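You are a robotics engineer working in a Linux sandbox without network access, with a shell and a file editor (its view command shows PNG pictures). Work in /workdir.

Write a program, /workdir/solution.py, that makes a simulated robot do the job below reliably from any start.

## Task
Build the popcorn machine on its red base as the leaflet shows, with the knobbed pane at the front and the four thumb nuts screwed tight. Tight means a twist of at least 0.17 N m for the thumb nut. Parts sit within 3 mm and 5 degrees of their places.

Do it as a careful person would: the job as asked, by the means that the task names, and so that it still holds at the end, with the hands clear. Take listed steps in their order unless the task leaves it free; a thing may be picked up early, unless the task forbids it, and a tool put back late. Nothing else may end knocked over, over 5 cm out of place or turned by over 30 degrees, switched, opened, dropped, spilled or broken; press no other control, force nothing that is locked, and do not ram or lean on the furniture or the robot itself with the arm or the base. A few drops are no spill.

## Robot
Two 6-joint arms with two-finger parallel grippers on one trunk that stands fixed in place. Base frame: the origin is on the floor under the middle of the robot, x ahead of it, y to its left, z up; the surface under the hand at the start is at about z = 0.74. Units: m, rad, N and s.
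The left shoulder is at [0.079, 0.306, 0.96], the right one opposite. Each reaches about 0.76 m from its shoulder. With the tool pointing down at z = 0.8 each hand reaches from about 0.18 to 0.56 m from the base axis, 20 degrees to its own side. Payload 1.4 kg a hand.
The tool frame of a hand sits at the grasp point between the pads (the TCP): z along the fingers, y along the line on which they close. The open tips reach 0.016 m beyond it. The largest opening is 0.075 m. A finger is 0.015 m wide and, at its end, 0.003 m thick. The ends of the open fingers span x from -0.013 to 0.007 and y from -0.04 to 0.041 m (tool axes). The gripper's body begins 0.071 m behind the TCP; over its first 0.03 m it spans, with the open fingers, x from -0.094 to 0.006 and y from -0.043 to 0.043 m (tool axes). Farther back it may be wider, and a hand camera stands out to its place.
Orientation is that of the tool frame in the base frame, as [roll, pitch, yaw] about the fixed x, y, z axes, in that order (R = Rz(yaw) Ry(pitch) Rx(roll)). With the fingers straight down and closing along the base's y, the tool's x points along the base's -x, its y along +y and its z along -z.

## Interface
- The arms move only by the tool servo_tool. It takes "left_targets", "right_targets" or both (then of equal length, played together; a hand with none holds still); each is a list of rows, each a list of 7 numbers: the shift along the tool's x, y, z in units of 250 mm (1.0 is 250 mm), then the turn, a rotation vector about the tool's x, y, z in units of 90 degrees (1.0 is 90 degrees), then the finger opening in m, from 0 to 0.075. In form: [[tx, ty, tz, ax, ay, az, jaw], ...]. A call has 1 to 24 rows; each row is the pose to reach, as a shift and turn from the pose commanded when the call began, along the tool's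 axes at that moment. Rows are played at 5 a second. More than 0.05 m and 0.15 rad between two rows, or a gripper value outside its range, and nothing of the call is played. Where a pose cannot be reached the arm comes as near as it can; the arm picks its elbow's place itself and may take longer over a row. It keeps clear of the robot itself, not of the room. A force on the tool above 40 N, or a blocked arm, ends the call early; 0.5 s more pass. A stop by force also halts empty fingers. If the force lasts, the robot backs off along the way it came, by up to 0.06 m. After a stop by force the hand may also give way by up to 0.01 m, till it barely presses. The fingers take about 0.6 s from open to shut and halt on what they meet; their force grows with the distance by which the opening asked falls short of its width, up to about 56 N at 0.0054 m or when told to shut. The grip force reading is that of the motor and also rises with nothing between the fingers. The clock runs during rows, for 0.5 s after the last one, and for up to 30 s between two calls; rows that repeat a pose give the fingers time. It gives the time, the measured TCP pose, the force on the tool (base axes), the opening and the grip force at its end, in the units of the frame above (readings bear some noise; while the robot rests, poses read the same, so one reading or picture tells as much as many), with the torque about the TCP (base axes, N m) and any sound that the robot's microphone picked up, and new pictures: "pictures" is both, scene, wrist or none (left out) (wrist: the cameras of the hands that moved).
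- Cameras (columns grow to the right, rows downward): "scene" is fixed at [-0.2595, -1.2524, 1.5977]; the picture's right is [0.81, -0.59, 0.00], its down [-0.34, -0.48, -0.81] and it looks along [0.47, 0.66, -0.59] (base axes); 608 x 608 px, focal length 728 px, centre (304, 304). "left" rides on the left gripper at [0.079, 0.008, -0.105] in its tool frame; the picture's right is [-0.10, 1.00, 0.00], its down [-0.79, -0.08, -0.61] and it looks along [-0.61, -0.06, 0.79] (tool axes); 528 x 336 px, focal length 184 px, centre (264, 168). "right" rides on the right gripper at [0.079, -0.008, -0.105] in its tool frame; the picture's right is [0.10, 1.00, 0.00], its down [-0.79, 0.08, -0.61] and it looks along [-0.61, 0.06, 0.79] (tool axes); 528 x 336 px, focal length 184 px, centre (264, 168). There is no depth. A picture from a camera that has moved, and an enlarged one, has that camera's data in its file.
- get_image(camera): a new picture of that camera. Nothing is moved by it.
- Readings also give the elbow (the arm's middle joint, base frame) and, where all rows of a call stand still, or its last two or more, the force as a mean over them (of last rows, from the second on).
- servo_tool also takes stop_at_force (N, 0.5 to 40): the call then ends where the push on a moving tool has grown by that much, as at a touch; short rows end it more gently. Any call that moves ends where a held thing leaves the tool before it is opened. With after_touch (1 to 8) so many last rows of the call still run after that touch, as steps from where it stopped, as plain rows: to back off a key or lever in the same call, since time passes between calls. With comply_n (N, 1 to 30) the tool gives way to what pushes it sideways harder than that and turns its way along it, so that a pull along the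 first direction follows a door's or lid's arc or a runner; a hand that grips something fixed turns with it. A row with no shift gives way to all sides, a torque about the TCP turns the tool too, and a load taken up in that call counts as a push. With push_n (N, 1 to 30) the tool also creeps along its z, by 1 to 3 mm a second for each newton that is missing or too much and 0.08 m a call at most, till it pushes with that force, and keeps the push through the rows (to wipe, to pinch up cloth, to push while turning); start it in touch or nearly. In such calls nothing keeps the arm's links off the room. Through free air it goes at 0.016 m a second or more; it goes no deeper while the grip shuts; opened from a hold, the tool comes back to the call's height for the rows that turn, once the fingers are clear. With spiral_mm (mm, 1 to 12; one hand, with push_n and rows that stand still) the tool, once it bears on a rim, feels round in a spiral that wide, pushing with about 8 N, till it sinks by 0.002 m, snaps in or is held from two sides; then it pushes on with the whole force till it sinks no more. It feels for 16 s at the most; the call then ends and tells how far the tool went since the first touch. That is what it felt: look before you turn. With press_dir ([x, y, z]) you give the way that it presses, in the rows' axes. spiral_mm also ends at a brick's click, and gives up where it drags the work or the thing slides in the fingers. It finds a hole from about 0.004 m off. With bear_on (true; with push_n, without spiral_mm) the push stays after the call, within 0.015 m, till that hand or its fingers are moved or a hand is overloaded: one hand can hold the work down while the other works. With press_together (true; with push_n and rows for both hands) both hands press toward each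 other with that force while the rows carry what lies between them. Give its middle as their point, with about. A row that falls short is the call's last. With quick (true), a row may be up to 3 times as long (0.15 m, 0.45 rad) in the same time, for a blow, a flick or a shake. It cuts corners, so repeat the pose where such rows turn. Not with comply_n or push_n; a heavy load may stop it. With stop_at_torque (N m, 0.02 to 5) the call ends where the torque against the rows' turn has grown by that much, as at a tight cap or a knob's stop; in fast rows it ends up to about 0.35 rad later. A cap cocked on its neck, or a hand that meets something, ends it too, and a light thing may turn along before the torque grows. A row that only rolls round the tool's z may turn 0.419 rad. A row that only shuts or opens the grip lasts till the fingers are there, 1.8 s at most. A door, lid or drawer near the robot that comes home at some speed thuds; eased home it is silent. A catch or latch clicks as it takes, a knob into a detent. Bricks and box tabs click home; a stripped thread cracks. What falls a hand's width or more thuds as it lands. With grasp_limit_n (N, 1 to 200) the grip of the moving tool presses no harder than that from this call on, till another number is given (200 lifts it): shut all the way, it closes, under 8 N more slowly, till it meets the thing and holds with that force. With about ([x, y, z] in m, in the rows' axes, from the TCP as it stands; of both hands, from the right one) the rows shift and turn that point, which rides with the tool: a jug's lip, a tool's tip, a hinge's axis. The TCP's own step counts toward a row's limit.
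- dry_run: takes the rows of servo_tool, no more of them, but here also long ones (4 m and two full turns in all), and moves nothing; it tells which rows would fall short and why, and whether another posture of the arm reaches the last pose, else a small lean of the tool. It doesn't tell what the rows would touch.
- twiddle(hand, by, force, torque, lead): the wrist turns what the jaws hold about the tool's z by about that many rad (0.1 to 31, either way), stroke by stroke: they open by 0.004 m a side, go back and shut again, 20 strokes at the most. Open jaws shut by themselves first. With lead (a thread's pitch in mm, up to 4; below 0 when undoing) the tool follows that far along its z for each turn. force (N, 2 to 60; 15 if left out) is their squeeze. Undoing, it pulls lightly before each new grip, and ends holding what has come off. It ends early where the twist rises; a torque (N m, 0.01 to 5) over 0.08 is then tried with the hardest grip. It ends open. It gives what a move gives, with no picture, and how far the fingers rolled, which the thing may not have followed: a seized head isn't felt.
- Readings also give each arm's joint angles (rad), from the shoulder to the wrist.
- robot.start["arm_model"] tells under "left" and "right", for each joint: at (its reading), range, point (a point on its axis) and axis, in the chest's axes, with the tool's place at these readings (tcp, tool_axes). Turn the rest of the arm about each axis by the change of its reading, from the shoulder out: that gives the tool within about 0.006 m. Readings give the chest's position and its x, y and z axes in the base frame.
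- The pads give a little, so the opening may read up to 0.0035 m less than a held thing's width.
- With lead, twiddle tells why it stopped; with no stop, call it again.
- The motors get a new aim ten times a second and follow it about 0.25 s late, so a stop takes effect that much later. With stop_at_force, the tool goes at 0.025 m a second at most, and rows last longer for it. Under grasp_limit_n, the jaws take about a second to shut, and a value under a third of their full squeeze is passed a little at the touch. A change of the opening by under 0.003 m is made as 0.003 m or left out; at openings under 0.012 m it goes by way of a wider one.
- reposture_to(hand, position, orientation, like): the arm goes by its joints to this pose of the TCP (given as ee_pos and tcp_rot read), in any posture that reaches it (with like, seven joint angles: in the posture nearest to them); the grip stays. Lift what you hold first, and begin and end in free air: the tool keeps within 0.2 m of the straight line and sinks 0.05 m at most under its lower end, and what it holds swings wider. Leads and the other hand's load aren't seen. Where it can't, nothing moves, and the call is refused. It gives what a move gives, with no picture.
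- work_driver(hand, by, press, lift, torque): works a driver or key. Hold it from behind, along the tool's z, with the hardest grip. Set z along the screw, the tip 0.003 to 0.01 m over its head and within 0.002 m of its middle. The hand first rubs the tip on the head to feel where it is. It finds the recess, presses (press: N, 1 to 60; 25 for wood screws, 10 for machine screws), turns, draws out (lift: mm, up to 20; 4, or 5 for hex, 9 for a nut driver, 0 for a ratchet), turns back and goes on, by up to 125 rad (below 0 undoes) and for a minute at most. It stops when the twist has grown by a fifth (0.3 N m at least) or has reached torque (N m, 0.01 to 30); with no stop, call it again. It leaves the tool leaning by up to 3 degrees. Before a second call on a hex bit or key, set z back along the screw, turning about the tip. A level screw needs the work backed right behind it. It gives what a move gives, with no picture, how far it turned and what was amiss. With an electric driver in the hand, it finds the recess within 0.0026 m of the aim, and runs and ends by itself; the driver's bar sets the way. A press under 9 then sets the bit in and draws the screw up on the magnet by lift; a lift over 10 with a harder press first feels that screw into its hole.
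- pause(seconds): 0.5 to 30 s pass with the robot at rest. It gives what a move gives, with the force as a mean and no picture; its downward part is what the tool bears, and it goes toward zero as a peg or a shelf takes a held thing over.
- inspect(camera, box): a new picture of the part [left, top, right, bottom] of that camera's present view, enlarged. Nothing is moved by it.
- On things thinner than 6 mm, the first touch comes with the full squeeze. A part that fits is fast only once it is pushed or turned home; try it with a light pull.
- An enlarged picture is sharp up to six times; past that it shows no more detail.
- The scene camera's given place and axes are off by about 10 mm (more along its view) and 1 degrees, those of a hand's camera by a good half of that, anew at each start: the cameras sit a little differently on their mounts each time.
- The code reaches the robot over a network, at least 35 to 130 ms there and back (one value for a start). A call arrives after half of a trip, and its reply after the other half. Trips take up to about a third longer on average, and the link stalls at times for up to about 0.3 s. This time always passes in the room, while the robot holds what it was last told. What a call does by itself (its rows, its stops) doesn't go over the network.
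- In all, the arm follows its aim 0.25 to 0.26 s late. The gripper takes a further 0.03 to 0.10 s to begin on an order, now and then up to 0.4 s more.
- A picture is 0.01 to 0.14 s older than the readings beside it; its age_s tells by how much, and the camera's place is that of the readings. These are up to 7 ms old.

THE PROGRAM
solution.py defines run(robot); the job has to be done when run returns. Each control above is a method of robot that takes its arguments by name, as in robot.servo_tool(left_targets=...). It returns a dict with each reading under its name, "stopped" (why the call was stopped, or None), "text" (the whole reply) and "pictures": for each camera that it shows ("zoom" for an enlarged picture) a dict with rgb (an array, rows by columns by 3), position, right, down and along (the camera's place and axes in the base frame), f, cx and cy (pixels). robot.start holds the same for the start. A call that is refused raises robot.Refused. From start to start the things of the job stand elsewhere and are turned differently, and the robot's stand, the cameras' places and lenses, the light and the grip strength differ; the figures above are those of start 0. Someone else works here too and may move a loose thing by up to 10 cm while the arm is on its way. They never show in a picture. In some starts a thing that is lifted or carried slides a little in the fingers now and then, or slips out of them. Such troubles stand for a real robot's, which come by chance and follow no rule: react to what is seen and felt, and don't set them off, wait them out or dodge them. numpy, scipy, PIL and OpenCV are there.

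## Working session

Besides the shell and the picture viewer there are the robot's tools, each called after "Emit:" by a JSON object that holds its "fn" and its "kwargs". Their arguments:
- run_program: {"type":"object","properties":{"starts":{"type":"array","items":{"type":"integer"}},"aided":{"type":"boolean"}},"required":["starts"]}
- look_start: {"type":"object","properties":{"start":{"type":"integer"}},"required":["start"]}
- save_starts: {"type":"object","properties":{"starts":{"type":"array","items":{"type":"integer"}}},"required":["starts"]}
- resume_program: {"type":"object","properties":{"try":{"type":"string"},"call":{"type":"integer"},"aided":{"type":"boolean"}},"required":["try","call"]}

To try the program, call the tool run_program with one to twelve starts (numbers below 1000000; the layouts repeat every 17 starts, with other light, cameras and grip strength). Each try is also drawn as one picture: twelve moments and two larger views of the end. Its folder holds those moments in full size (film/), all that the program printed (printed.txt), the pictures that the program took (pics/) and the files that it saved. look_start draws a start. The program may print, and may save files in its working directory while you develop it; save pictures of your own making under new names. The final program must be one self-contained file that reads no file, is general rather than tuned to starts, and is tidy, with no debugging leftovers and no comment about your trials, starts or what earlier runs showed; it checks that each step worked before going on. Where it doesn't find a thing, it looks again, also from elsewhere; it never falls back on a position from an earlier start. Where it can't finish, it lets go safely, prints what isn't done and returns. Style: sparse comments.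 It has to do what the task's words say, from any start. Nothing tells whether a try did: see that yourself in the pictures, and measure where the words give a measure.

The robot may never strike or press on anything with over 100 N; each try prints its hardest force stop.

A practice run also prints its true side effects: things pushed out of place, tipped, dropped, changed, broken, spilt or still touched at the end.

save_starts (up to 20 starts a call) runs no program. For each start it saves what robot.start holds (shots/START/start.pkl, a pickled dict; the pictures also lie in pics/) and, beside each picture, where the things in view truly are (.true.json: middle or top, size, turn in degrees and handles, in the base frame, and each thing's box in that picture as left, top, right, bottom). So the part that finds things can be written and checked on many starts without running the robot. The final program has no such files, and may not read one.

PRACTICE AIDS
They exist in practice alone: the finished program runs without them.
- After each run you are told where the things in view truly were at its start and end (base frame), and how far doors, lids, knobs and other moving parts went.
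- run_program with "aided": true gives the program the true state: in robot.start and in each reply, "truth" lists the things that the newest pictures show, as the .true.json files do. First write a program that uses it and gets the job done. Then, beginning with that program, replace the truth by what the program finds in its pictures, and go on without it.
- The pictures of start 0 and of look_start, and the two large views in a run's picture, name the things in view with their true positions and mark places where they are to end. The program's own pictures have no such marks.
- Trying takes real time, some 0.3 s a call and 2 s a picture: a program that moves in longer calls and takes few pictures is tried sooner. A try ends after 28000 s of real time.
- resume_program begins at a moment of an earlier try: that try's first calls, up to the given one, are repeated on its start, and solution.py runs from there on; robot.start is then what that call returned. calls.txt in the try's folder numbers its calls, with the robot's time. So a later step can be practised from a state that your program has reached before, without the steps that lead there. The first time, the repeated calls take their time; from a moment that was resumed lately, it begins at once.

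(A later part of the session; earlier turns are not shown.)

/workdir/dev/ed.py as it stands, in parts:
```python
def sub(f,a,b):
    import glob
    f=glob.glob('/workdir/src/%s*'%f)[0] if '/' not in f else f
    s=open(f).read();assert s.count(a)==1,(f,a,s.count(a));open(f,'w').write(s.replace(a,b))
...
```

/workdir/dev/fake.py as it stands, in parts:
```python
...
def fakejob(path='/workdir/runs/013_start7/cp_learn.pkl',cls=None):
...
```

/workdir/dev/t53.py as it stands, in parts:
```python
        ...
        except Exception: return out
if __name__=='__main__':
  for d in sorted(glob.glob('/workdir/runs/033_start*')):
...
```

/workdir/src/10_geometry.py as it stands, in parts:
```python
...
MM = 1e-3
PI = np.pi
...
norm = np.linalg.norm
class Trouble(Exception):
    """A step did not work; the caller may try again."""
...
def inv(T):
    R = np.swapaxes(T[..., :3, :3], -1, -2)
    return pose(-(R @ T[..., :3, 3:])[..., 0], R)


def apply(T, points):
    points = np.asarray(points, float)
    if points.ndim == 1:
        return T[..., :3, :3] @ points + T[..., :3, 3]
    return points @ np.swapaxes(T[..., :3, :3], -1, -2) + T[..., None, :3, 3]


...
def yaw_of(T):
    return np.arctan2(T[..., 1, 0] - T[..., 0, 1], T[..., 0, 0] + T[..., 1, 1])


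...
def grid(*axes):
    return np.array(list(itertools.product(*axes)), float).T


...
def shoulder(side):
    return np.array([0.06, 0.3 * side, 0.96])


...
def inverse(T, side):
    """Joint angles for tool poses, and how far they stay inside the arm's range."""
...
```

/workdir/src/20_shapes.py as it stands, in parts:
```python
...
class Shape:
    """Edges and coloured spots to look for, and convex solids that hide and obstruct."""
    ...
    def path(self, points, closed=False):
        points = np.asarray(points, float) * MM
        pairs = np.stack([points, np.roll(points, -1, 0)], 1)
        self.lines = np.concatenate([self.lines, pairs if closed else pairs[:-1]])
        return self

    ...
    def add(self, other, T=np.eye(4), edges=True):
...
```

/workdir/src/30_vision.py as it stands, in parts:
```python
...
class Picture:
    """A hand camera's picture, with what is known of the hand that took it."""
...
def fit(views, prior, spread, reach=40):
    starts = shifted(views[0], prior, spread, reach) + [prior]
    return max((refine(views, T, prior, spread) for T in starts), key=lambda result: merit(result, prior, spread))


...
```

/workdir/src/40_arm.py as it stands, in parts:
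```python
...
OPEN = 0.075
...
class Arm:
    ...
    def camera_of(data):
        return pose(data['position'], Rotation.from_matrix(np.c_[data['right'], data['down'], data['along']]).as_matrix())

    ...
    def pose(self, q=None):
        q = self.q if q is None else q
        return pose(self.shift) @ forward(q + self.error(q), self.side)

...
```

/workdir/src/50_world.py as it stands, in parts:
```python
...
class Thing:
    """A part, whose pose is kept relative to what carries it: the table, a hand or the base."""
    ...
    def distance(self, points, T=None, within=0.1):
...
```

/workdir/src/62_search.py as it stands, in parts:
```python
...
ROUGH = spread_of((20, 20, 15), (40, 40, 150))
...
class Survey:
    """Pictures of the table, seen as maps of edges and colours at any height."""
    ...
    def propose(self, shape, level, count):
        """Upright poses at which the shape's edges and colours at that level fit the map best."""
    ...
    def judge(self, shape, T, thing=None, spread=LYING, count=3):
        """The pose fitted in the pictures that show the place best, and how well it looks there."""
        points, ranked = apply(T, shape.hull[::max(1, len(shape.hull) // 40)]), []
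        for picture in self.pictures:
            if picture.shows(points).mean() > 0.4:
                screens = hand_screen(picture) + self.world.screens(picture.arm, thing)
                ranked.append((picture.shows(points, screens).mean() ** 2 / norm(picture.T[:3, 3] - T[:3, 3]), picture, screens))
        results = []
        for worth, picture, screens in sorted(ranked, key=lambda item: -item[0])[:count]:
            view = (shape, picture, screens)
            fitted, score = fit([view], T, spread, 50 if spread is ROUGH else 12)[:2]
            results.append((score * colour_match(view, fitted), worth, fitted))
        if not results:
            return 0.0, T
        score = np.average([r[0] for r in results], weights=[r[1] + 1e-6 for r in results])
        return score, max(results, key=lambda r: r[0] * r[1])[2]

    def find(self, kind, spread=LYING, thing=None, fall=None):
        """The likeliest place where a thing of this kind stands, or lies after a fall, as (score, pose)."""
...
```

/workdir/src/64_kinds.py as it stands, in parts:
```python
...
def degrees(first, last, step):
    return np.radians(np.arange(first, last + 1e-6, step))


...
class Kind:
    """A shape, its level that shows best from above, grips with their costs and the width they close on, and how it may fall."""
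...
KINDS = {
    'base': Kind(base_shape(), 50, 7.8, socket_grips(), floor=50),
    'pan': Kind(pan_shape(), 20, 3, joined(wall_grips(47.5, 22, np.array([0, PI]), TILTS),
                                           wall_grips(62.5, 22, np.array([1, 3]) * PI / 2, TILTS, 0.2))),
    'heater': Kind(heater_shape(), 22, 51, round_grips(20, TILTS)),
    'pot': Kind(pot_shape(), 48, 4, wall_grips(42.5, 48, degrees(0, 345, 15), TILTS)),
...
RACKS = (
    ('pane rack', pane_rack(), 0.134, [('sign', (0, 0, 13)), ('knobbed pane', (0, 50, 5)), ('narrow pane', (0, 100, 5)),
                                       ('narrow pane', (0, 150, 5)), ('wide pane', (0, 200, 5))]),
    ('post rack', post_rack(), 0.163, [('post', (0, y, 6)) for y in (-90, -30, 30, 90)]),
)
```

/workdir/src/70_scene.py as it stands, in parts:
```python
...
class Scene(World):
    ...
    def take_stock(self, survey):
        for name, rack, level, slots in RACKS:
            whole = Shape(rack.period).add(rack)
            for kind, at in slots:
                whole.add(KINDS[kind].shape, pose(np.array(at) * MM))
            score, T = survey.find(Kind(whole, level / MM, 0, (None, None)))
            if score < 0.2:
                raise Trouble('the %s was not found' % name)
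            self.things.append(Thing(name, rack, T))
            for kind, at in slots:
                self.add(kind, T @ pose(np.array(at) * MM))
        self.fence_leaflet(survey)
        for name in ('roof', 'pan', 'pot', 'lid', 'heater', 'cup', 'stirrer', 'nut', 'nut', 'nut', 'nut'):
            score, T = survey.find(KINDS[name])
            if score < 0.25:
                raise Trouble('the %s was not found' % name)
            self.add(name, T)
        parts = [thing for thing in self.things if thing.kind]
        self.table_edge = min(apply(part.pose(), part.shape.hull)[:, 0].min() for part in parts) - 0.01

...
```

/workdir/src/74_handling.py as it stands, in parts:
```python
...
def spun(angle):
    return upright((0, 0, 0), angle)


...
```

```bash
cd /workdir && cat dev/fake.py dev/t61.py dev/harness.py dev/w_mix.py; cat src/50_world.py | sed -n 1,60p; ls dev
```

```text
exec(open('/workdir/dev/load.py').read())
import time,types
def log(*a): pass
def fakejob(path='/workdir/runs/013_start7/cp_learn.pkl',cls=None):
    n,things,arms,rest,start=pickle.load(open(path,'rb'));robot=types.SimpleNamespace(start=start);job=(cls or Job)(robot);vars(job).update(rest)
    for d in things:
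        t=Thing(d['name'],None,None);vars(t).update(d);job.things.append(t)
        if d['shape'] is None: t.kind=KINDS[t.name];t.shape=t.kind.shape
        else: t.kind=None;t.shape=Shape();vars(t.shape).update(d['shape'])
    def deref(c): return c and(getattr(job,c[1]) if c[0]=='arm' else job.things[c[1]])
    for t in job.things: t.carrier=deref(t.carrier)
    for k,d in arms.items(): a=getattr(job,k);vars(a).update(d);a.held=deref(a.held)
    job.base=job.named('base')[0];return job
from lay import layout
NAMES={'popcorn machine base':'base','steel pan':'pan','heater ring':'heater','popping pot':'pot','brass stirrer':'stirrer','popping pot lid':'lid','corner post':'post','serving pane':'knobbed pane','machine roof':'roof','popcorn sign':'sign','kernel cup':'cup'}
def fakeworld(k):
    job=fakejob();job.things=[];job.table=.74
    for a in(job.left,job.right): a.offset=a.offset*0;a.shift=np.zeros(3)
    for t in layout(k):
        n=NAMES.get(t['name'],t['name']);c=t['centre'];yaw=np.radians(t['yaw'])
        if n=='sign':
            R=upright((c[0],c[1],.74),yaw)
            for (name,rack,_,slots),T in zip(RACKS,(R,upright((c[0]+.1,c[1]+.155,.74),yaw))):
                job.things.append(Thing(name,rack,T))
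                for kind,at in slots: job.add(kind,T@pose(np.array(at)*MM))
            job.table_edge=c[0]-.138
        elif n in KINDS and 'pane' not in n and n!='post': job.add(n,upright((c[0],c[1],.74+KINDS[n].floor+.002*(n=='roof')),yaw))
    job.base=job.named('base')[0];return job
def loadfit(run,k):
    f=sorted(glob.glob('/workdir/runs/%s*/fits/*_%s.pkl'%(run,k)))[0];d=pickle.load(open(f,'rb'));name,T,prior,score,pics=d[:5];views=[]
    shape=KINDS[name[:-2]].shape if name[:-2] in KINDS else KINDS['base'].shape
    for rgb,fo,c,PT,tl,jaw,grey,sc in pics:
        p=Picture.__new__(Picture);p.rgb,p.f,p.centre,p.T,p.tool,p.jaw=rgb,fo,c,PT,tl,jaw;p.size=np.array(rgb.shape[1::-1]);p.smooth=cv2.GaussianBlur(rgb.astype(np.float32),(0,0),.7);p.arm=types.SimpleNamespace(grey=grey)
        scr=[]
        for so,op,ST,g in sc:
            s=Shape();s.solids,s.opaque=so,op;scr.append((s,ST,g))
        views.append((shape,p,scr))
    return name,T,prior,score,views
import sys;sys.path.insert(0,'/workdir/dev')
from fake import *
np.set_printoptions(precision=1,suppress=True)
import fake;fake.log=lambda *a:print('  ',[r[0] for r in a[2]],end='')
Picture.place=lambda s:None
def test(run,k):
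    name,T,prior,score,views=loadfit(run,k);p=views[0][1]
    if T[2,3]>.77: return
    th=Thing('nut',KINDS['nut'].shape,T);th.kind=KINDS['nut']
    w=types.SimpleNamespace(table=.74,things=[th],screens=lambda *a:[])
    t0=time.time();print(run,k,name,score.round(2) if score else 0,'dist %.2f px/mm %.1f'%(norm(p.T[:3,3]-T[:3,3]),p.f/norm(p.T[:3,3]-T[:3,3])/1000));Survey(w,[p]).locate(th);print('     -> zz %.2f  %.1fs'%(th.pose()[2,2],time.time()-t0))
for k in (954,955,956,1161): test('033_start12',k)
import re
for r in ('033_start0','033_start2','033_start5','033_start7','033_start14','033_start16'):
    ks=[l.split()[2].split('_')[1] for l in open('runs/%s/log.txt'%r) if re.search(r'fit \S+ nut/',l)]
    for k in ks[:1]: test(r,k)


# ================================================================ development harness (not part of the program)
import pickle,os,time,sys,traceback
np.set_printoptions(precision=1,suppress=True,linewidth=220)
_log=open('log.txt','w',buffering=1)
def log(*a): print('[%d]'%Spy.n,*a,file=_log)
T0=time.time()
class Spy:
    n=0
    def __init__(s,r): s.r=r;s.start=r.start;s.Refused=r.Refused;s.last=r.start
    def __getattr__(s,name):
        def call(**kw):
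            Spy.n+=1
            if time.time()-T0>LIMIT*60: raise TimeoutError('wall limit')
            try: out=getattr(s.r,name)(**kw)
            except s.Refused as e: log('REFUSED',name,e);raise
            odd={k:v for k,v in out.items() if v is not None and not k.startswith(('left_','right_','chest')) and 'joints allow' not in k and 'it has an f' not in k+str(v) and k not in('text','time','pictures','truth') and k not in('camera','stops so far','taken') and not k.startswith('stopped in')}
            if odd: log('  !',name,str(odd)[:300])
            if 'right_ee_pos' in out: s.last=out
            return out
        return call
os.makedirs('fits',exist_ok=True);FITS=dict(on=True,k=0)
def seen(views,T,prior,score):
    import types;thing=types.SimpleNamespace(name=next((n for n,k in KINDS.items() if k.shape is views[0][0]),'frame')+'/'+views[0][1].arm.name[0])
    FITS['k']+=1;name='%04d_%d'%(Spy.n,FITS['k']);ims=[]
    log('   fit',name,thing.name,'%.2f'%score,'%.2f'%colour_match(views[0],T),diff(T,prior)*1000)
    if not FITS['on']: return
    for shape,p,screens in views:
        im=p.rgb.copy()
        for u,v in edge_points(shape,T,p,screens,6)[1]: cv2.circle(im,(int(u*16),int(v*16)),9,(0,255,255),-1,cv2.LINE_AA,4)
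        ims.append(im[::-1,::-1,::-1])
    cv2.imwrite('fits/%s.jpg'%name,np.hstack(ims))
    pickle.dump((thing.name,T,prior,score,[(p.rgb,p.f,p.centre,p.T,p.tool,p.jaw,p.arm.grey,[(s.solids,s.opaque,T,g) for s,T,g in sc]) for _,p,sc in views]),open('fits/%s.pkl'%name,'wb'))
def save(job,tag):
    def ref(c): return None if c is None else ('arm',c.name) if isinstance(c,Arm) else ('thing',job.things.index(c))
    things=[dict({k:v for k,v in vars(t).items() if k not in('shape','kind','carrier')},carrier=ref(t.carrier),shape=None if t.kind else vars(t.shape)) for t in job.things]
    arms={a.name:dict({k:v for k,v in vars(a).items() if k not in('robot','held')},held=ref(a.held)) for a in(job.left,job.right)}
    rest={k:v for k,v in vars(job).items() if k not in('things','left','right','body','base','robot','mates')}
    pickle.dump((Spy.n,things,arms,rest,job.left.robot.start),open('cp_%s.pkl'%tag,'wb'));log('CHECKPOINT',tag,'time %.0f'%job.left.robot.last['time'])
def restore(cls,robot,path):
    n,things,arms,rest,start=pickle.load(open(path,'rb'));Spy.n=n;robot.start=start;job=cls(robot);vars(job).update(rest)
    for d in things:
        t=Thing(d['name'],None,None);vars(t).update(d);job.things.append(t)
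        if d['shape'] is None: t.kind=KINDS[t.name];t.shape=t.kind.shape
        else: t.kind=None;t.shape=Shape();vars(t.shape).update(d['shape'])
    def deref(c): return c and(getattr(job,c[1]) if c[0]=='arm' else job.things[c[1]])
    for t in job.things: t.carrier=deref(t.carrier)
    for k,d in arms.items(): a=getattr(job,k);vars(a).update(d);a.held=deref(a.held)
    job.base=job.named('base')[0];return job
TN={'popcorn machine base':'base','steel pan':'pan','heater ring':'heater','popping pot':'pot','brass stirrer':'stirrer','popping pot lid':'lid','corner post':'post','serving pane':'knobbed pane','machine roof':'roof','popcorn sign':'sign','kernel cup':'cup','thumb nut':'nut'}
def truth(robot,cameras=('scene',),raw=False):
    out=[]
    for c in cameras: out+=robot.get_image(camera=c).get('truth') or []
    if raw: log(out)
    return out
def shot(name,*pics): cv2.imwrite(name+'.png',np.hstack([p.rgb[::-1,::-1,::-1] for p in pics]))
def guarded(path,body):
    def run(robot):
        robot=Spy(robot);job=restore(Job,robot,'/workdir/runs/'+path) if path else Job(robot)
        try: body(job,robot)
        except Exception: log(traceback.format_exc())
    return run
def scene(robot,name):
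    r=robot.get_image(camera='scene');cv2.imwrite('%s.jpg'%name,r['pictures']['scene']['rgb'][...,::-1]);return r.get('truth') or []
def where_from(job):
    tb=traceback.extract_tb(sys.exc_info()[2]);scene(job.left.robot,'trouble_%04d'%Spy.n);save(job,'trouble_%04d'%Spy.n)
    return '>'.join(f.name for f in tb)+':%d'%tb[-1].lineno
_rec=open('sends.pkl','wb');_send=Arm.send
def send(s,aims,jaw=None,**o):
    a0,q0=s.aim,s.q
    try: return _send(s,aims,jaw,**o)
    finally:
        f=sys._getframe(1);pickle.dump((Spy.n,s.side,[x.f_code.co_name for x in(f,f.f_back,f.f_back.f_back)],a0,q0,np.float32(aims),s.q,s.sag,s.held and s.held.name,s.in_step),_rec);_rec.flush()
Arm.send=send

START=int(os.getcwd().split('start')[-1])
def check(job,robot,tag):
    try:
        tr=scene(robot,'after_%s'%tag)
        b=[t for t in tr if 'machine base' in t['name']]
        if not b: return
        B=upright(np.array(b[0]['centre']),np.radians(b[0]['yaw']))
        log('TRUTH',tag,[(TN.get(t['name'],t['name']),(apply(inv(B),np.array(t['centre']))*1000+(0,-3,2)).round().tolist(),t.get('tilt')) for t in tr if t is not b[0] and norm(np.array(t['centre'][:2])-B[:2,3])<.13 and t['centre'][2]>.79])
    except Exception: log(traceback.format_exc())
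def clock(robot): return 'wall %.0f cpu %.0f sim %.0f'%(time.time()-T0,time.process_time(),robot.last['time'])
SETS={};DROP={};NOW=[0];_pick=Job.pick
def pick(s,arm,thing,*a):
    _pick(s,arm,thing,*a)
    if DROP.pop((START,NOW[0]),0):
        log('TEST DROP');arm.line(up(.03)@arm.pose());arm.grip(.05);arm.line(up(.12)@arm.pose());thing.local=inv(arm.pose())@up(-.12)@thing.pose();arm.grip(0,6)
Job.pick=pick
TIPS={}
def tip(job,name,times):
    import textwrap
    src=open(__file__ if '__file__' in globals() else '/workdir/solution.py').read();i=src.index('    def turn_over');src=src[i:src.index('    def plan_relay',i)]
    ns=dict(globals());exec(textwrap.dedent(src).replace('np.arccos(ends[:, 2, 2])','np.arccos(-ends[:, 2, 2])'),ns)
    th=min((t for t in job.named(name) if not t.fitted),key=lambda t:norm(t.pose()[:3,3]-(.35,-.1,.74)))
    for _ in range(times):
        try: log('TEST TIP');job.doubt=0;ns['turn_over'](job,th);job.refind(th);log('TEST TIPPED',th.pose()[2,2].round(2));scene(job.left.robot,'tipped_%d'%Spy.n)
        except Trouble as t: log('TEST TIP failed',t);job.withdraw()
def body(job,robot):
    log('START',time.strftime('%X'))
    if not job.things: job.learn();save(job,'learn')
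    order=MODES.get(START,range(20))
    for k,step in enumerate(job.steps()):
        if k==5: save(job,'drag')
        if k>max(order): break
        if k not in order: continue
        NOW[0]=k;log('STEP',k,step[:1],clock(robot));globals().update(SETS.get((START,k),{}))
        if (START,k) in TIPS: tip(job,*TIPS[START,k])
        try: job.step(*step)
        except Trouble as t:
            log('GAVE UP',k,t);job.withdraw()
            if step[0] in('post','roof'): break
            if step[0]=='nut':
                for n in job.named('nut'): n.fitted=n.fitted or n.carrier is job.base
        save(job,'%d'%k);check(job,robot,k)
    job.withdraw();log('END',clock(robot))
run=guarded(None,body)
# ---------------------------------------------------------------- things and free paths

class Thing:
    """A part, whose pose is kept relative to what carries it: the table, a hand or the base."""

    def __init__(self, name, shape, T, carrier=None):
        self.name, self.shape, self.carrier, self.local = name, shape, carrier, T
        self.kind, self.grip, self.goal, self.home = None, None, T, T
        self.fitted = self.dropped = False
        self.turns = 0.0

    def pose(self):
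        return self.local if self.carrier is None else self.carrier.pose() @ self.local

    def put(self, T, carrier=None):
        self.carrier, self.local = carrier, T if carrier is None else inv(carrier.pose()) @ T

    def lies(self):
        return (self.home if isinstance(self.carrier, Arm) else self.pose())[2, 2] < 0.6

    def foot(self):
        return self.shape.hull[self.shape.hull[:, 2] < 0.006]

    def points(self, margin=0.0):
        return (apply(self.pose(), self.shape.hull)[:, None] + np.r_[np.eye(3), -np.eye(3)] * margin).reshape(-1, 3)

    def distance(self, points, T=None, within=0.1):
        local = apply(inv(self.pose() if T is None else T), points.reshape(-1, 3))
        hull = self.shape.hull
        out = norm(np.maximum(np.maximum(hull.min(0) - local, local - hull.max(0)), 0), axis=1)
        near = out < within
        out[near] = np.maximum(self.shape.distance(local[near]), np.where(out[near] > 0, out[near], -1))
        return out.reshape(points.shape[:-1])


BODY = [Thing('crossbar', Shape().block(310, 860, 760, 852), np.eye(4)), Thing('mast', Shape().drum(70, 852, 70, 1600, (-40, 0)), np.eye(4))]
BODY += [Thing('shoulder', Shape().drum(110, 852, 110, 1010, (60, 300 * side)), np.eye(4)) for side in (-1, 1)]


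class World:
    def __init__(self, robot):
        self.left, self.right = Arm(robot, 'left'), Arm(robot, 'right')
        self.table, self.things, self.mates, self.doubt = 0.74, [], [], 0.0
        self.random = np.random.default_rng(0)

    def other(self, arm):
        return self.left if arm is self.right else self.right

    def clearance(self, arm, q, jaw, skip=(), load=None, partner=True, extra=()):
        """Least distance from the arm, and from a load (thing, pose in the tool), to everything else."""
        q = np.atleast_2d(q)
        centres, radii = arm.balls(q, jaw)
        own = np.arange(len(radii)) >= len(radii) - len(ARM_BALLS)
        if load:
            points = apply(arm.pose(q) @ load[1], load[0].shape.hull)
            centres = np.concatenate([centres, points], 1)
            radii, own = np.r_[radii, np.zeros(points.shape[1])], np.r_[own, np.zeros(points.shape[1], bool)]
            skip = (*skip, load[0])
        least = (centres[..., 2] - radii).min(1) - self.table
        for part in BODY:
__pycache__
_w.py
catch.py
data.py
ed.py
fake.py
go.sh
harness.py
kin.py
lay.py
lg.sh
load.py
m.py
mix.sh
pshapes.py
sim.py
sum.sh
t1.py
t10.py
t11.py
t12.py
t13.py
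t14.py
t2.py
t20.py
t21.py
t22.py
t23.py
t24.py
t25.py
t26.py
t27.py
t28.py
t29.py
t3.py
t30.py
t31.py
t32.py
t33.py
t34.py
t35.py
t36.py
t37.py
t38.py
t39.py
t4.py
t40.py
t41.py
t42.py
t43.py
t44.py
t45.py
t46.py
t47.py
t48.py
t49.py
t5.py
t50.py
t51.py
t52.py
t53.py
t54.py
t6.py
t60.py
t61.py
t62.py
t63.py
t7.py
t70.py
t71.py
t72.py
t8.py
t9.py
util.py
vis.py
w.sh
w_a.py
w_collect.py
w_drag.py
w_dry.py
w_five.py
w_full.py
w_learn.py
w_mix.py
w_pos.py
```

```bash
cd /workdir && for r in 034_start35 034_start31; do echo == $r; cat runs/$r/printed.txt | head; grep -n "leaflet\|CHECKPOINT learn" runs/$r/log.txt | head; ls runs/$r/pics | head -40 | tr '\n' ' '; done; grep -l "Looking again" runs/03*/printed.txt
```

```text
== 034_start35
Looking again: the post rack was not found
2:[173] leaflet [ 702.5 -461.3  738.1] 2901 0.1537809918863871
3:[173] CHECKPOINT learn time 248
000_left.json 000_left.png 000_right.json 000_right.png 000_scene.json 000_scene.png 007_zoom.json 007_zoom.png 008_zoom.json 008_zoom.png 010_zoom.json 010_zoom.png 011_zoom.json 011_zoom.png 014_zoom.json 014_zoom.png 015_zoom.json 015_zoom.png 017_zoom.json 017_zoom.png 018_zoom.json 018_zoom.png 020_zoom.json 020_zoom.png 023_zoom.json 023_zoom.png 027_zoom.json 027_zoom.png 028_zoom.json 028_zoom.png 030_zoom.json 030_zoom.png 031_zoom.json 031_zoom.png 033_zoom.json 033_zoom.png 034_zoom.json 034_zoom.png 037_zoom.json 037_zoom.png == 034_start31
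Looking again: the post rack was not found
2:[170] leaflet [ 697.5 -487.5  737.2] 2822 0.07534017213146153
3:[170] CHECKPOINT learn time 234
000_left.json 000_left.png 000_right.json 000_right.png 000_scene.json 000_scene.png 007_zoom.json 007_zoom.png 008_zoom.json 008_zoom.png 010_zoom.json 010_zoom.png 012_zoom.json 012_zoom.png 014_zoom.json 014_zoom.png 015_zoom.json 015_zoom.png 017_zoom.json 017_zoom.png 018_zoom.json 018_zoom.png 021_zoom.json 021_zoom.png 023_zoom.json 023_zoom.png 027_zoom.json 027_zoom.png 028_zoom.json 028_zoom.png 030_zoom.json 030_zoom.png 031_zoom.json 031_zoom.png 034_zoom.json 034_zoom.png 035_zoom.json 035_zoom.png 037_zoom.json 037_zoom.png runs/032_start13/printed.txt
runs/034_start31/printed.txt
runs/034_start35/printed.txt
```

```bash
cd /workdir && cat dev/w.sh dev/sum.sh dev/load.py; sed -n 212,255p src/20_shapes.py; grep -n "pics\|Survey" dev/t1*.py dev/t2*.py dev/t3*.py dev/t4*.py dev/t5*.py | head -30
```

```text
#!/bin/bash
# dev/w.sh RUNDIR from to : log lines between two calls
awk -v a=$2 -v b=$3 '{n=substr($1,2,length($1)-2)+0; if(substr($1,1,1)=="[" && n>=a && n<=b) print}' /workdir/runs/$1*/log.txt | cut -c1-${4:-150}
#!/bin/bash
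# dev/sum.sh RUN : troubles of each start, deduplicated
python - "$1" <<'P'
import sys,glob,re,collections
for d in sorted(glob.glob('/workdir/runs/%s_start*'%sys.argv[1]),key=lambda d:int(d.split('start')[-1])):
    step='learn';out=collections.OrderedDict();end=''
    try: L=open(d+'/log.txt').read().split('\n')
    except OSError: continue
    for l in L:
        m=re.match(r"\[(\d+)\] STEP (\d+) \('([a-z ]+)",l)
        if m: step=m[2]+' '+m[3]
        m=re.match(r'\[(\d+)\] (TROUBLE|GAVE UP|Traceback)(.*)',l)
        if m:
            t=m[3].replace('install>','').replace('persist>','').replace(' the ',' ').replace('route>route>','')
            out.setdefault((step,'GAVE UP' if m[2]=='GAVE UP' else t[:100]),[]).append(m[1])
        if ' END ' in l: end=l
    print('==',d.split('start')[-1],end or 'at '+step)
    for (s,t),c in out.items(): print('  ',s,'@'+c[0],'x%d'%len(c)*(len(c)>1),t)
P
import glob,sys,pickle
sys.path.insert(0,'/workdir/dev')
for _f in sorted(glob.glob('/workdir/src/*.py')): exec(compile(open(_f).read(),_f,'exec'))
np.set_printoptions(precision=3,suppress=True,linewidth=200)
from util import mont
import inspect as _insp
def defaults(f): return {k:v.default for k,v in _insp.signature(f).parameters.items() if v.default is not _insp._empty and not isinstance(v.default,bool)}
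def draw(views,T,z=1,gamma=1):
    shape,pic,screens=views
    im=cv2.resize(np.uint8((pic.rgb/255.)**gamma*255),None,fx=z,fy=z,interpolation=cv2.INTER_CUBIC)
    for u,v in edge_points(shape,T,pic,screens,5)[1]: cv2.circle(im,(int(((u+.5)*z-.5)*16),int(((v+.5)*z-.5)*16)),9,(0,255,255),-1,cv2.LINE_AA,4)
    return im
def fitdims(make,par,obs,R=(8,5,3,3),free=None,sd=3.):
    """obs: [T, [(kwargs,picture,screens)], spread]"""
    par=dict(par);keys=free or list(par);T0=[o[0].copy() for o in obs];n=len(keys)
    for reach in R:
        B=[];cache={}
        for m,(T,views,spread) in enumerate(obs):
            for kw,p,sc in views:
                key=str(kw)
                if key not in cache: cache[key]=[make(**kw,**par)]+[make(**kw,**{**par,k:par[k]+.1}) for k in keys]
                sh,*alt=cache[key];pts,px,nr=edge_points(sh,T,p,sc,3)
                if not len(pts): continue
                eye=apply(inv(T),p.T[:3,3]);S=sh.segments(eye);L=apply(inv(T),pts);D=S[:,1]-S[:,0]
                t=np.clip(((L[:,None]-S[:,0])*D).sum(2)/((D*D).sum(1)+1e-18),0,1);i=norm(S[:,0]+t[...,None]*D-L[:,None],axis=2).argmin(1);t=t[np.arange(len(i)),i][:,None]
                J=np.zeros((len(pts),n+6*len(obs)));J[:,n+6*m:n+6*m+6]=edge_jacobian(p,T,pts,nr)
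                for k,a in enumerate(alt):
                    A=a.segments(eye)[i];J[:,k]=((p.project(apply(T,A[:,0]+t*(A[:,1]-A[:,0])))-px)*nr).sum(1)/.1
                B.append((J,*edge_candidates(p,px,nr,reach+2)))
        J,C,Q=map(np.concatenate,zip(*B));d=np.zeros(J.shape[1])
        P=np.diag(np.concatenate([[sd]*n]+[o[2] for o in obs])**-2.);e=np.concatenate([[0]*n]+[diff(a,o[0]) for a,o in zip(T0,obs)])
        for sig in np.geomspace(reach/2,max(reach/6,.6),10):
            r,w=soft_match(C-(J@d)[:,None],Q,sig);H=J.T@(J*w[:,None])+P;d+=np.linalg.solve(H,J.T@(w*r)+P@(e-d))
        for k,key in enumerate(keys): par[key]+=d[k]
        for m,o in enumerate(obs): o[0]=nudge(o[0],d[n+6*m:n+6*m+6])
    s=np.sqrt(np.diag(np.linalg.inv(H)))
    print(', '.join('%s=%.2f(%.2f)'%(k,par[k],x) for k,x in zip(keys,s)))
    return par
def pane_rack(a=165, b=232, h=27, y=97):
    return Shape(2 * PI).box(a, b, 0, h, (0, y))


def post_rack(a=44, b=230, h=26, y=0):
    return Shape(PI).box(a, b, 0, h, (0, y))


def finger_edges(jaw, t0=1.1, t1=1.9, t2=3.46, t3=4.98, t4=5.74, t5=12, t6=19, x0=-6.7, x1=-18.65, x2=-29.3, x3=-45.3, g2=0.7, g3=1.75, xt=5.5):
    shape = Shape()
    for way in (-1, 1):
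        outer = [(xt, 0, 16), (xt, t0, 16), (7, t1, 13.5), (7, t2, 3), (7, t3, -5), (7, t4, -12), (7, t5, -28), (7, t6, -45)]
        inner = [(x0, 0, 16), (x1, 0, 3), (x2, g2, -8), (x3, g3, -25)]
        for points in [outer] + [inner] * (jaw > 0.015):
            shape.path(((np.array(points) + Y * jaw / 2 / MM) * (1, way, 1)) @ turn(1, 0.0235) + (1.0, 0, -0.3))
    return shape


def hand_solids(jaw):
    shape = Shape().block(100, 88, -86, -57, (-44, 0)).drum(60, -195, 60, -86, (-44, 0))
    for way in (-1, 1):
        inner = jaw / 2 / MM
        for slope, width in ((0.15, 4.2), (0.4, 1.0)):
            planes = [(1, 0, 0, 7), (0, 0, 1, 16), (0, 0, -1, 62), (-1, 0, 1, 22), (-1, 0, 0, 94),
                      (0, -way, 0, -inner), (0, way, slope, inner + width)]
            shape.solid(planes, [(0, way * inner, 0)])
    return shape


def hand_balls(jaw, side):
    """Spheres (x, y, z, radius) that fill the hand, in the tool frame."""
    balls = []
    for z, r in ((14.5, 1.5), (9, 2), (2, 2.5), (-7, 3.5), (-17, 5), (-29, 7.5), (-43, 10.5), (-55, 12)):
        back = max(z - 22 - max(0, -z - 25), -94) + r
        for x in np.linspace(7 - r, back, int((7 - r - back) / max(2 * r, 7)) + 2):
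            balls += [(x, way * (jaw / 2 / MM + r), z, r) for way in (-1, 1)]
    balls += [(x, y, -73, 20) for x in (-81, -56, -31, -7) for y in (-30, 0, 30)]
    balls += [(-44, 0, z, 36) for z in (-100, -130, -165)] + [(-84, 0, -92, 18)]
    rail = 50 + (75 - max(jaw / MM - 18, 0)) / 2
    balls += [(-52, y, -60, 9) for y in np.outer((-1, 1), np.linspace(45, rail, 4)).ravel()]
    balls += [(x, 8 * side, -106, 14) for x in (0, 20, 40, 60)] + [(87, 8 * side, -110, CAMERA)]
    return np.array(balls) * MM


dev/t1.py:14:    out,t,log=pickle.load(open(f'../runs/005_start{st}/pics.pkl','rb'))
dev/t1.py:18:        pics=[Pic(p) for p in o['pics']]; sd=[.02]*3+[.1]*3
dev/t1.py:19:        T1,sc,H=locate(base(),T,pics[:1],(),sd,30)
dev/t1.py:20:        T1,sc,H=refine(base(),T1,pics[1:],(),T,sd,(12,8,5,3))
dev/t1.py:22:        obs.append([T1,pics[1:],(),sd]);ims.append(draw(pics[1],[(base(),T1)]));meta.append((st,o,T))
dev/t12.py:7:        pics=[p for p in D['survey'] if p.arm is a];G=grid(np.arange(.3,.7,.01),np.arange(-.6,.4,.01),[.74]).T
dev/t12.py:8:        c=np.concatenate([p.sample(p.project(G[p.shows(G,hand_screen(p))])[None])[0] for p in pics if p.shows(G,hand_screen(p)).any()])
dev/t12.py:10:        for p in pics:
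dev/t13.py:11:    S=Survey(w,D['survey']);print('start',k);out[k]=[]
dev/t2.py:6:    p,t=pickle.load(open(f'../runs/004_start{st}/pics.pkl','rb')); D[st]=(t,[v for k,v in p.items() if k!='scene'],[])
dev/t2.py:8:    out,t,log=pickle.load(open(f'../runs/005_start{st}/pics.pkl','rb')); D[st]=(t,out[-1]['pics'][1:],out[:-1])
dev/t2.py:12:    T=Tt(t[0],(0,0.003,0));pics=[Pic(p) for p in P]
dev/t2.py:13:    pics.sort(key=lambda p:np.linalg.norm(p.proj(T[:3,3]+[0,0,.04])-304))
dev/t2.py:15:    T1,sc,H=locate(base(),T,pics[:1],(),sd,150)
dev/t2.py:16:    T1,sc,H=refine(base(),T1,pics[:4],(),T,sd,(20,12,5,3))
dev/t2.py:24:            pics=[Pic(p) for p in P]
dev/t2.py:25:            for p in pics: p.T=corr[st]@p.T
dev/t2.py:26:            pics=sorted(pics,key=lambda p:np.abs(p.proj(X)-304).max())[:2]
dev/t2.py:28:            T1,sc,H=max((locate(f(),T@pose(R=Rz(y)),pics,(),sd,R) for y in yaws),key=lambda r:r[1])
dev/t2.py:29:            if sc>0.45: obs.append([T1,pics,(),sd])
dev/t2.py:32:                    pics=[Pic(p) for p in o['pics']];sd=[.02]*3+[.03]*3
dev/t2.py:33:                    T1,sc,H=max((locate(f(),T@pose(R=Rz(y)),pics[1:2],(),sd,50) for y in yaws),key=lambda r:r[1])
dev/t2.py:34:                    T1,sc,H=refine(f(),T1,pics[1:],(),T1,sd,(12,5,3))
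dev/t2.py:35:                    if sc>0.5: obs.append([T1,pics[:0:-1],(),sd])
dev/t5.py:22:    p,t=pickle.load(open('../runs/004_start0/pics.pkl','rb'))
dev/t5.py:24:    pics=[Pic(p[k]) for k in p if k!='scene' ]
dev/t5.py:26:    T1,sc,H=locate(topface(),T,pics[:1],(),sd,150)
dev/t5.py:27:    T1,sc,H=refine(topface(),T1,[pics[i] for i in(0,3,5)],(),T,sd,(20,12,5,3));print(sc)
dev/t5.py:28:    for q in pics: q.T=inv(T1)@q.T
dev/t5.py:30:    ims=[rect(pics[5],X*.098,Y,Z,(-95,-35),(-55,5),7),rect(pics[2],-Y*.083,X,Z,(40,100),(-55,5),7),side_view(pics[0],np.zeros(3),(-30,30),(-5,60),7),
```

```bash
cd /workdir && cat > dev/t73.py <<'E'
import sys,json;sys.path.insert(0,'/workdir/dev')
from fake import *
np.set_printoptions(precision=1,suppress=True)
def pics(job,run,lo,hi,jaw=OPEN):
    out=[]
    for f in sorted(glob.glob('/workdir/runs/%s/pics/*_zoom.json'%run)):
        n=int(f.split('/')[-1].split('_')[0])
        if not lo<=n<=hi: continue
        d=json.load(open(f));d['rgb']=cv2.imread(f[:-4]+'png')[...,::-1].copy()
        best=None
        for a in(job.left,job.right):
            T=a.camera_of(d)@inv(a.given_mount);q,room=inverse(T,a.side)
            c=norm(T[:3,3]-shoulder(a.side))+(room<-.05)
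            if best is None or c<best[0]: best=c,a,q
        _,a,q=best;a.q=q;a.gap=jaw;p=Picture(d,a);p.n=n;out.append(p)
    return out
if __name__=='__main__':
    run=sys.argv[1];job=fakejob('/workdir/runs/%s/cp_learn.pkl'%run)
    print(json.load(open('/workdir/runs/%s/pics/007_zoom.json'%run)).keys())
    P=pics(job,run,1,50);print([(p.n,p.arm.name[0],round(p.f)) for p in P])
    P=[p for p in P if p.f<400]
    print([(t.name,t.pose()[:3,3]*1000,round(np.degrees(yaw_of(t.pose())))) for t in job.things if 'rack' in t.name])
    old=job.things;job.things=[job.base];S=Survey(job,P)
    for name,rack,level,slots in RACKS:
        whole=Shape(rack.period).add(rack)
        for kind,at in slots: whole.add(KINDS[kind].shape,pose(np.array(at)*MM))
        true=[t for t in old if t.name==name][0].pose()
        print(name,'true judge',S.judge(whole,true)[0],S.judge(whole,true@spun(PI))[0])
        for T in S.propose(whole,level,30)[:12]:
            print('  ',T[:2,3]*1000,round(np.degrees(yaw_of(T))),round(S.judge(whole,T)[0],2), min(o.distance(apply(T,[(0,0,.008)]))[0] for o in job.things).round(3))
        score,T=S.find(Kind(whole,level/MM,0,(None,None)));print(score,T[:3,3]*1000)
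        job.things.append(Thing(name,rack,T))
        for kind,at in slots: job.add(kind,T@pose(np.array(at)*MM))
E
python dev/t73.py 034_start35; python dev/t73.py 034_start31
```

```text
dict_keys(['position', 'right', 'down', 'along', 'f', 'cx', 'cy', 'age_s'])
[(7, 'l', 368), (8, 'l', 368), (10, 'l', 368), (11, 'l', 368), (14, 'l', 368), (15, 'l', 368), (17, 'l', 368), (18, 'l', 368), (20, 'l', 459), (23, 'l', 459), (27, 'r', 368), (28, 'r', 368), (30, 'r', 368), (31, 'r', 368), (33, 'r', 368), (34, 'r', 368), (37, 'r', 368), (38, 'r', 368), (40, 'r', 368), (41, 'r', 368), (43, 'r', 368), (44, 'r', 368), (47, 'r', 459), (49, 'r', 459)]
[('pane rack', array([379.1, 100.6, 738.1]), -90), ('post rack', array([480.9, 255.2, 738.1]), 90)]
pane rack true judge 0.5002541490917489 0.08084276420947813
   [627.5  95. ] 89 0.19 0.174
   [377.5  95. ] -90 0.5 0.11
   [577.5  95. ] 89 0.12 0.149
   [327.5  97.5] -90 0.07 0.146
   [327.5  82.5] -90 0.07 0.137
   [677.5  92.5] 89 0.06 0.198
   [427.5  95. ] -90 0.06 0.091
   [527.5  82.5] 89 0.04 0.112
   [277.5  85. ] -90 0.02 0.181
   [ 460. -585.] 5 0.02 0.352
   [ 345. -245.] -30 0.03 0.097
   [470. -30.] 149 0.02 -0.008
0.5013122307396329 [377.9 100.9 737.7]
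post rack true judge 0.38017714733125696 0.3865749761920322
   [465.  257.5] 87 0.15 0.075
   [407.5 257.5] 87 0.06 0.074
   [410.  232.5] 103 0.06 0.049
   [527.5 252.5] 87 0.13 0.071
   [347.5 252.5] 92 0.03 0.07
   [362.5 232.5] 103 0.05 0.049
   [375. 235.] 103 0.05 0.052
   [372.5 197.5] 134 0.03 0.014
   [410. 215.] 113 0.03 0.032
   [345.  202.5] 123 0.02 0.024
   [372.5 252.5] 92 0.04 0.069
   [317.5 177.5] 159 0.01 0.042
0.15322708334907206 [467.8 255.3 738.1]
dict_keys(['position', 'right', 'down', 'along', 'f', 'cx', 'cy', 'age_s'])
[(7, 'l', 368), (8, 'l', 368), (10, 'l', 368), (12, 'l', 368), (14, 'l', 368), (15, 'l', 368), (17, 'l', 368), (18, 'l', 368), (21, 'l', 459), (23, 'l', 459), (27, 'r', 368), (28, 'r', 368), (30, 'r', 368), (31, 'r', 368), (34, 'r', 368), (35, 'r', 368), (37, 'r', 368), (38, 'r', 368), (40, 'r', 368), (41, 'r', 368), (44, 'r', 368), (45, 'r', 368), (47, 'r', 459), (50, 'r', 459)]
[('pane rack', array([384.4,  49.6, 738.2]), -91), ('post rack', array([482.7, 202.9, 737. ]), 89)]
pane rack true judge 0.49072659430289467 0.03339256847986635
   [375.  45.] -90 0.5 0.151
   [625.   42.5] 89 0.19 0.114
   [425.   47.5] -90 0.06 0.141
   [575.   37.5] 87 0.1 0.097
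   [675.  45.] 89 0.06 0.145
   [327.5  45. ] -90 0.06 0.169
   [ 477.5 -650. ] 14 0.03 0.36
   [ 412.5 -407.5] -165 0.03 0.127
   [277.5  37.5] -90 0.01 0.194
   [527.5  35. ] 89 0.06 0.103
   [525.   57.5] 89 0.04 0.125
   [277.5  52.5] -90 0.02 0.205
0.49899943840534033 [383.8  45.5 738.1]
post rack true judge 0.3607673618075998 0.3582363480058362
   [470.  207.5] 87 0.19 0.08
   [482.5 200. ] 92 0.36 0.073
   [410.  192.5] 98 0.08 0.065
   [420. 210.] 77 0.07 0.082
   [530. 205.] 87 0.11 0.079
   [362.5 192.5] 103 0.05 0.064
   [350. 185.] 98 0.03 0.059
   [350.  217.5] 77 0.04 0.091
   [315. 140.] 159 0.01 0.052
   [370. 160.] 128 0.02 0.032
   [385. 170.] 123 0.02 0.042
   [327.5  92.5] 5 0.02 0.038
0.35703817210074457 [482.4 198.1 737.2]
```

```bash
cd /workdir && cat dev/ed.py && python - <<'E'
import sys;sys.path.insert(0,'dev')
from ed import *
sub('62',"fit([view], T, spread, 50 if spread is ROUGH else 12)[:2]","fit([view], T, spread, 50 if spread is ROUGH else 30 if shape.hull.max() > 0.12 else 12)[:2]")
E
cat > dev/t74.py <<'E'
from t73 import *
import t73,fake
fake.log=lambda *a:None
for run in sys.argv[1:]:
    job=fakejob('/workdir/runs/%s/cp_learn.pkl'%run)
    P=pics(job,run,1,56);P=[p for p in P if 360<p.f<376 or abs(p.f/job.left.robot.start['pictures'][p.arm.name]['f']-2)<.02]
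    old=job.things;job.things=[job.base];S=Survey(job,P);sc=[];f=S.find
    def find(*a,**k):
        r=f(*a,**k);sc.append(round(r[0],2));return r
    S.find=find;t0=time.time()
    try: job.take_stock(S)
    except Trouble as t: print(t)
    print(run,len(P),sc,'%.0fs'%(time.time()-t0),'max off',max(min(norm((t.pose()-o.pose())[:2,3]) for o in old if o.name==t.name) for t in job.things if t.name!='leaflet').round(3),flush=True)
E
cd dev; python t74.py 034_start35 034_start31 032_start13 034_start23 034_start25 034_start26 034_start27 034_start28 034_start29 > ../tmp/a.txt & python t74.py 034_start30 034_start32 034_start37 034_start38 033_start0 033_start2 033_start5 033_start7 033_start16; wait; cat ../tmp/a.txt
```

```text
def sub(f,a,b):
    import glob
    f=glob.glob('/workdir/src/%s*'%f)[0] if '/' not in f else f
    s=open(f).read();assert s.count(a)==1,(f,a,s.count(a));open(f,'w').write(s.replace(a,b))
def cut(f,a,b,new):
    """replace from the start of a up to the start of b"""
    import glob
    f=glob.glob('/workdir/src/%s*'%f)[0] if '/' not in f else f
    s=open(f).read();assert s.count(a)==1,(f,a,s.count(a));i=s.index(a);j=s.index(b,i+1) if b else len(s);open(f,'w').write(s[:i]+new+s[j:])
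the post rack was not found
034_start30 20 [np.float64(0.49), np.float64(0.19)] 11s max off 0.001
034_start32 20 [np.float64(0.49), np.float64(0.29), np.float64(0.68), np.float64(0.76), np.float64(0.77), np.float64(0.77), np.float64(0.44), np.float64(0.6), np.float64(0.49), np.float64(0.66), np.float64(0.58), np.float64(0.57), np.float64(0.48)] 24s max off 0.004
034_start37 20 [np.float64(0.5), np.float64(0.39), np.float64(0.72), np.float64(0.72), np.float64(0.74), np.float64(0.73), np.float64(0.39), np.float64(0.73), np.float64(0.36), np.float64(0.59), np.float64(0.54), np.float64(0.5), np.float64(0.45)] 24s max off 0.001
034_start38 20 [np.float64(0.49), np.float64(0.24), np.float64(0.77), np.float64(0.68), np.float64(0.7), np.float64(0.73), np.float64(0.5), np.float64(0.74), np.float64(0.48), np.float64(0.6), np.float64(0.57), np.float64(0.54), np.float64(0.51)] 24s max off 0.007
033_start0 20 [np.float64(0.52), np.float64(0.46), np.float64(0.73), np.float64(0.7), np.float64(0.7), np.float64(0.74), np.float64(0.52), np.float64(0.69), np.float64(0.61), np.float64(0.58), np.float64(0.57), np.float64(0.53), np.float64(0.52)] 24s max off 0.007
033_start2 20 [np.float64(0.51), np.float64(0.44), np.float64(0.8), np.float64(0.76), np.float64(0.8), np.float64(0.76), np.float64(0.41), np.float64(0.76), np.float64(0.58), np.float64(0.6), np.float64(0.58), np.float64(0.57), np.float64(0.55)] 25s max off 0.001
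033_start5 20 [np.float64(0.52), np.float64(0.41), np.float64(0.79), np.float64(0.78), np.float64(0.68), np.float64(0.79), np.float64(0.39), np.float64(0.73), np.float64(0.51), np.float64(0.6), np.float64(0.56), np.float64(0.55), np.float64(0.52)] 25s max off 0.001
033_start7 20 [np.float64(0.51), np.float64(0.4), np.float64(0.76), np.float64(0.73), np.float64(0.68), np.float64(0.74), np.float64(0.37), np.float64(0.75), np.float64(0.51), np.float64(0.66), np.float64(0.62), np.float64(0.61), np.float64(0.58)] 24s max off 0.002
033_start16 21 [np.float64(0.52), np.float64(0.25), np.float64(0.78), np.float64(0.75), np.float64(0.71), np.float64(0.72), np.float64(0.56), np.float64(0.71), np.float64(0.53), np.float64(0.61), np.float64(0.61), np.float64(0.6), np.float64(0.55)] 24s max off 0.007
the post rack was not found
034_start35 20 [np.float64(0.5), np.float64(0.16)] 11s max off 0.001
034_start31 20 [np.float64(0.5), np.float64(0.35), np.float64(0.66), np.float64(0.74), np.float64(0.81), np.float64(0.73), np.float64(0.36), np.float64(0.71), np.float64(0.5), np.float64(0.59), np.float64(0.58), np.float64(0.55), np.float64(0.5)] 25s max off 0.005
032_start13 20 [np.float64(0.53), np.float64(0.41), np.float64(0.8), np.float64(0.86), np.float64(0.76), np.float64(0.78), np.float64(0.58), np.float64(0.69), np.float64(0.49), np.float64(0.6), np.float64(0.57), np.float64(0.56), np.float64(0.55)] 25s max off 0.006
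034_start23 20 [np.float64(0.51), np.float64(0.41), np.float64(0.68), np.float64(0.77), np.float64(0.77), np.float64(0.72), np.float64(0.49), np.float64(0.7), np.float64(0.45), np.float64(0.57), np.float64(0.57), np.float64(0.57), np.float64(0.54)] 25s max off 0.001
034_start25 20 [np.float64(0.5), np.float64(0.25), np.float64(0.74), np.float64(0.78), np.float64(0.73), np.float64(0.74), np.float64(0.39), np.float64(0.77), np.float64(0.61), np.float64(0.59), np.float64(0.55), np.float64(0.53), np.float64(0.53)] 25s max off 0.009
034_start26 21 [np.float64(0.45), np.float64(0.41), np.float64(0.79), np.float64(0.75), np.float64(0.69), np.float64(0.76), np.float64(0.49), np.float64(0.76), np.float64(0.6), np.float64(0.59), np.float64(0.56), np.float64(0.55), np.float64(0.49)] 25s max off 0.001
034_start27 20 [np.float64(0.52), np.float64(0.39), np.float64(0.74), np.float64(0.72), np.float64(0.77), np.float64(0.74), np.float64(0.36), np.float64(0.77), np.float64(0.36), np.float64(0.62), np.float64(0.6), np.float64(0.57), np.float64(0.51)] 25s max off 0.015
034_start28 20 [np.float64(0.46), np.float64(0.44), np.float64(0.74), np.float64(0.75), np.float64(0.78), np.float64(0.75), np.float64(0.47), np.float64(0.77), np.float64(0.57), np.float64(0.62), np.float64(0.59), np.float64(0.57), np.float64(0.55)] 24s max off 0.005
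034_start29 20 [np.float64(0.43), np.float64(0.31), np.float64(0.7), np.float64(0.78), np.float64(0.66), np.float64(0.72), np.float64(0.49), np.float64(0.72), np.float64(0.47), np.float64(0.62), np.float64(0.59), np.float64(0.54), np.float64(0.54)] 25s max off 0.004
```

```bash
cd /workdir && python - <<'E'
import sys;sys.path.insert(0,'dev')
from ed import *
sub('62',"50 if spread is ROUGH else 30 if shape.hull.max() > 0.12 else 12","50 if spread is ROUGH else 12")
sub('70',"""            score, T = survey.find(Kind(whole, level / MM, 0, (None, None)))
            if score < 0.2:""","""            score, T = survey.find(Kind(whole, level / MM, 0, (None, None)))
            if score:
                shifts = grid((-15, -7.5, 0, 7.5, 15), (-7.5, 0, 7.5), [0]).T * MM
                score, T = max((survey.judge(whole, start) for start in T @ pose(shifts)), key=lambda r: r[0])
            if score < 0.2:""")
E
cat > dev/t74.py <<'E'
from t73 import *
import t73,fake
fake.log=lambda *a:None
for run in sys.argv[1:]:
    job=fakejob('/workdir/runs/%s/cp_learn.pkl'%run)
    P=pics(job,run,1,56);P=[p for p in P if abs(p.f/job.left.robot.start['pictures'][p.arm.name]['f']-2)<.02]
    old=job.things;job.things=[job.base];S=Survey(job,P);sc=[];f=S.judge
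    def judge(shape,*a,**k):
        r=f(shape,*a,**k);sc.append((id(shape),round(float(r[0]),2)));return r
    S.judge=judge;t0=time.time()
    def stop(s): raise Trouble('')
    job.fence_leaflet=stop
    try: job.take_stock(S)
    except Trouble as t: print(t,end='')
    ids=list(dict.fromkeys(i for i,_ in sc))
    print(run,len(P),[(max([s for j,s in sc if j==i][:-15]),max([s for j,s in sc if j==i][-15:])) for i in ids],'%.0fs'%(time.time()-t0),[(t.pose()-o.pose())[:2,3]*1000 for t in job.things for o in old if o.name==t.name and 'rack' in t.name],flush=True)
E
cd dev; python t74.py 034_start35 034_start31 032_start13 034_start23 034_start25 034_start29 > ../tmp/a.txt & python t74.py 034_start30 034_start32 034_start27 034_start38 033_start0 033_start16; wait; cat ../tmp/a.txt
```

```text
034_start30 20 [(0.49, 0.5), (0.19, 0.43)] 21s [array([ 0.2, -0.9]), array([ 8.2, -1.3])]
034_start32 20 [(0.49, 0.51), (0.3, 0.52)] 18s [array([-0.7, -0.6]), array([0.2, 4.5])]
034_start27 20 [(0.52, 0.53), (0.25, 0.48)] 19s [array([-0.1, -0.9]), array([12.9, -8.7])]
034_start38 20 [(0.49, 0.5), (0.19, 0.45)] 20s [array([-3.1,  5.9]), array([-0.2, -0.7])]
033_start0 20 [(0.52, 0.52), (0.36, 0.45)] 20s [array([ 0.2, -0.5]), array([ 4.5, -5.1])]
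033_start16 21 [(0.52, 0.54), (0.24, 0.59)] 18s [array([-0. ,  0.1]), array([12. ,  4.1])]
034_start35 20 [(0.5, 0.51), (0.15, 0.38)] 22s [array([-1.2,  0.3]), array([-1.8, -6.3])]
034_start31 20 [(0.5, 0.49), (0.35, 0.36)] 20s [array([-1. , -4.2]), array([-0.6, -4.9])]
032_start13 20 [(0.53, 0.53), (0.33, 0.41)] 20s [array([-0.2,  1.5]), array([-0.4, -5.3])]
034_start23 20 [(0.51, 0.52), (0.41, 0.41)] 20s [array([0.5, 0.3]), array([ 0.3, -0.8])]
034_start25 20 [(0.5, 0.49), (0.36, 0.45)] 20s [array([-0.4, -0.9]), array([0.4, 4.9])]
034_start29 20 [(0.43, 0.42), (0.31, 0.38)] 20s [array([0.2, 0.2]), array([-1.4,  4.8])]
```

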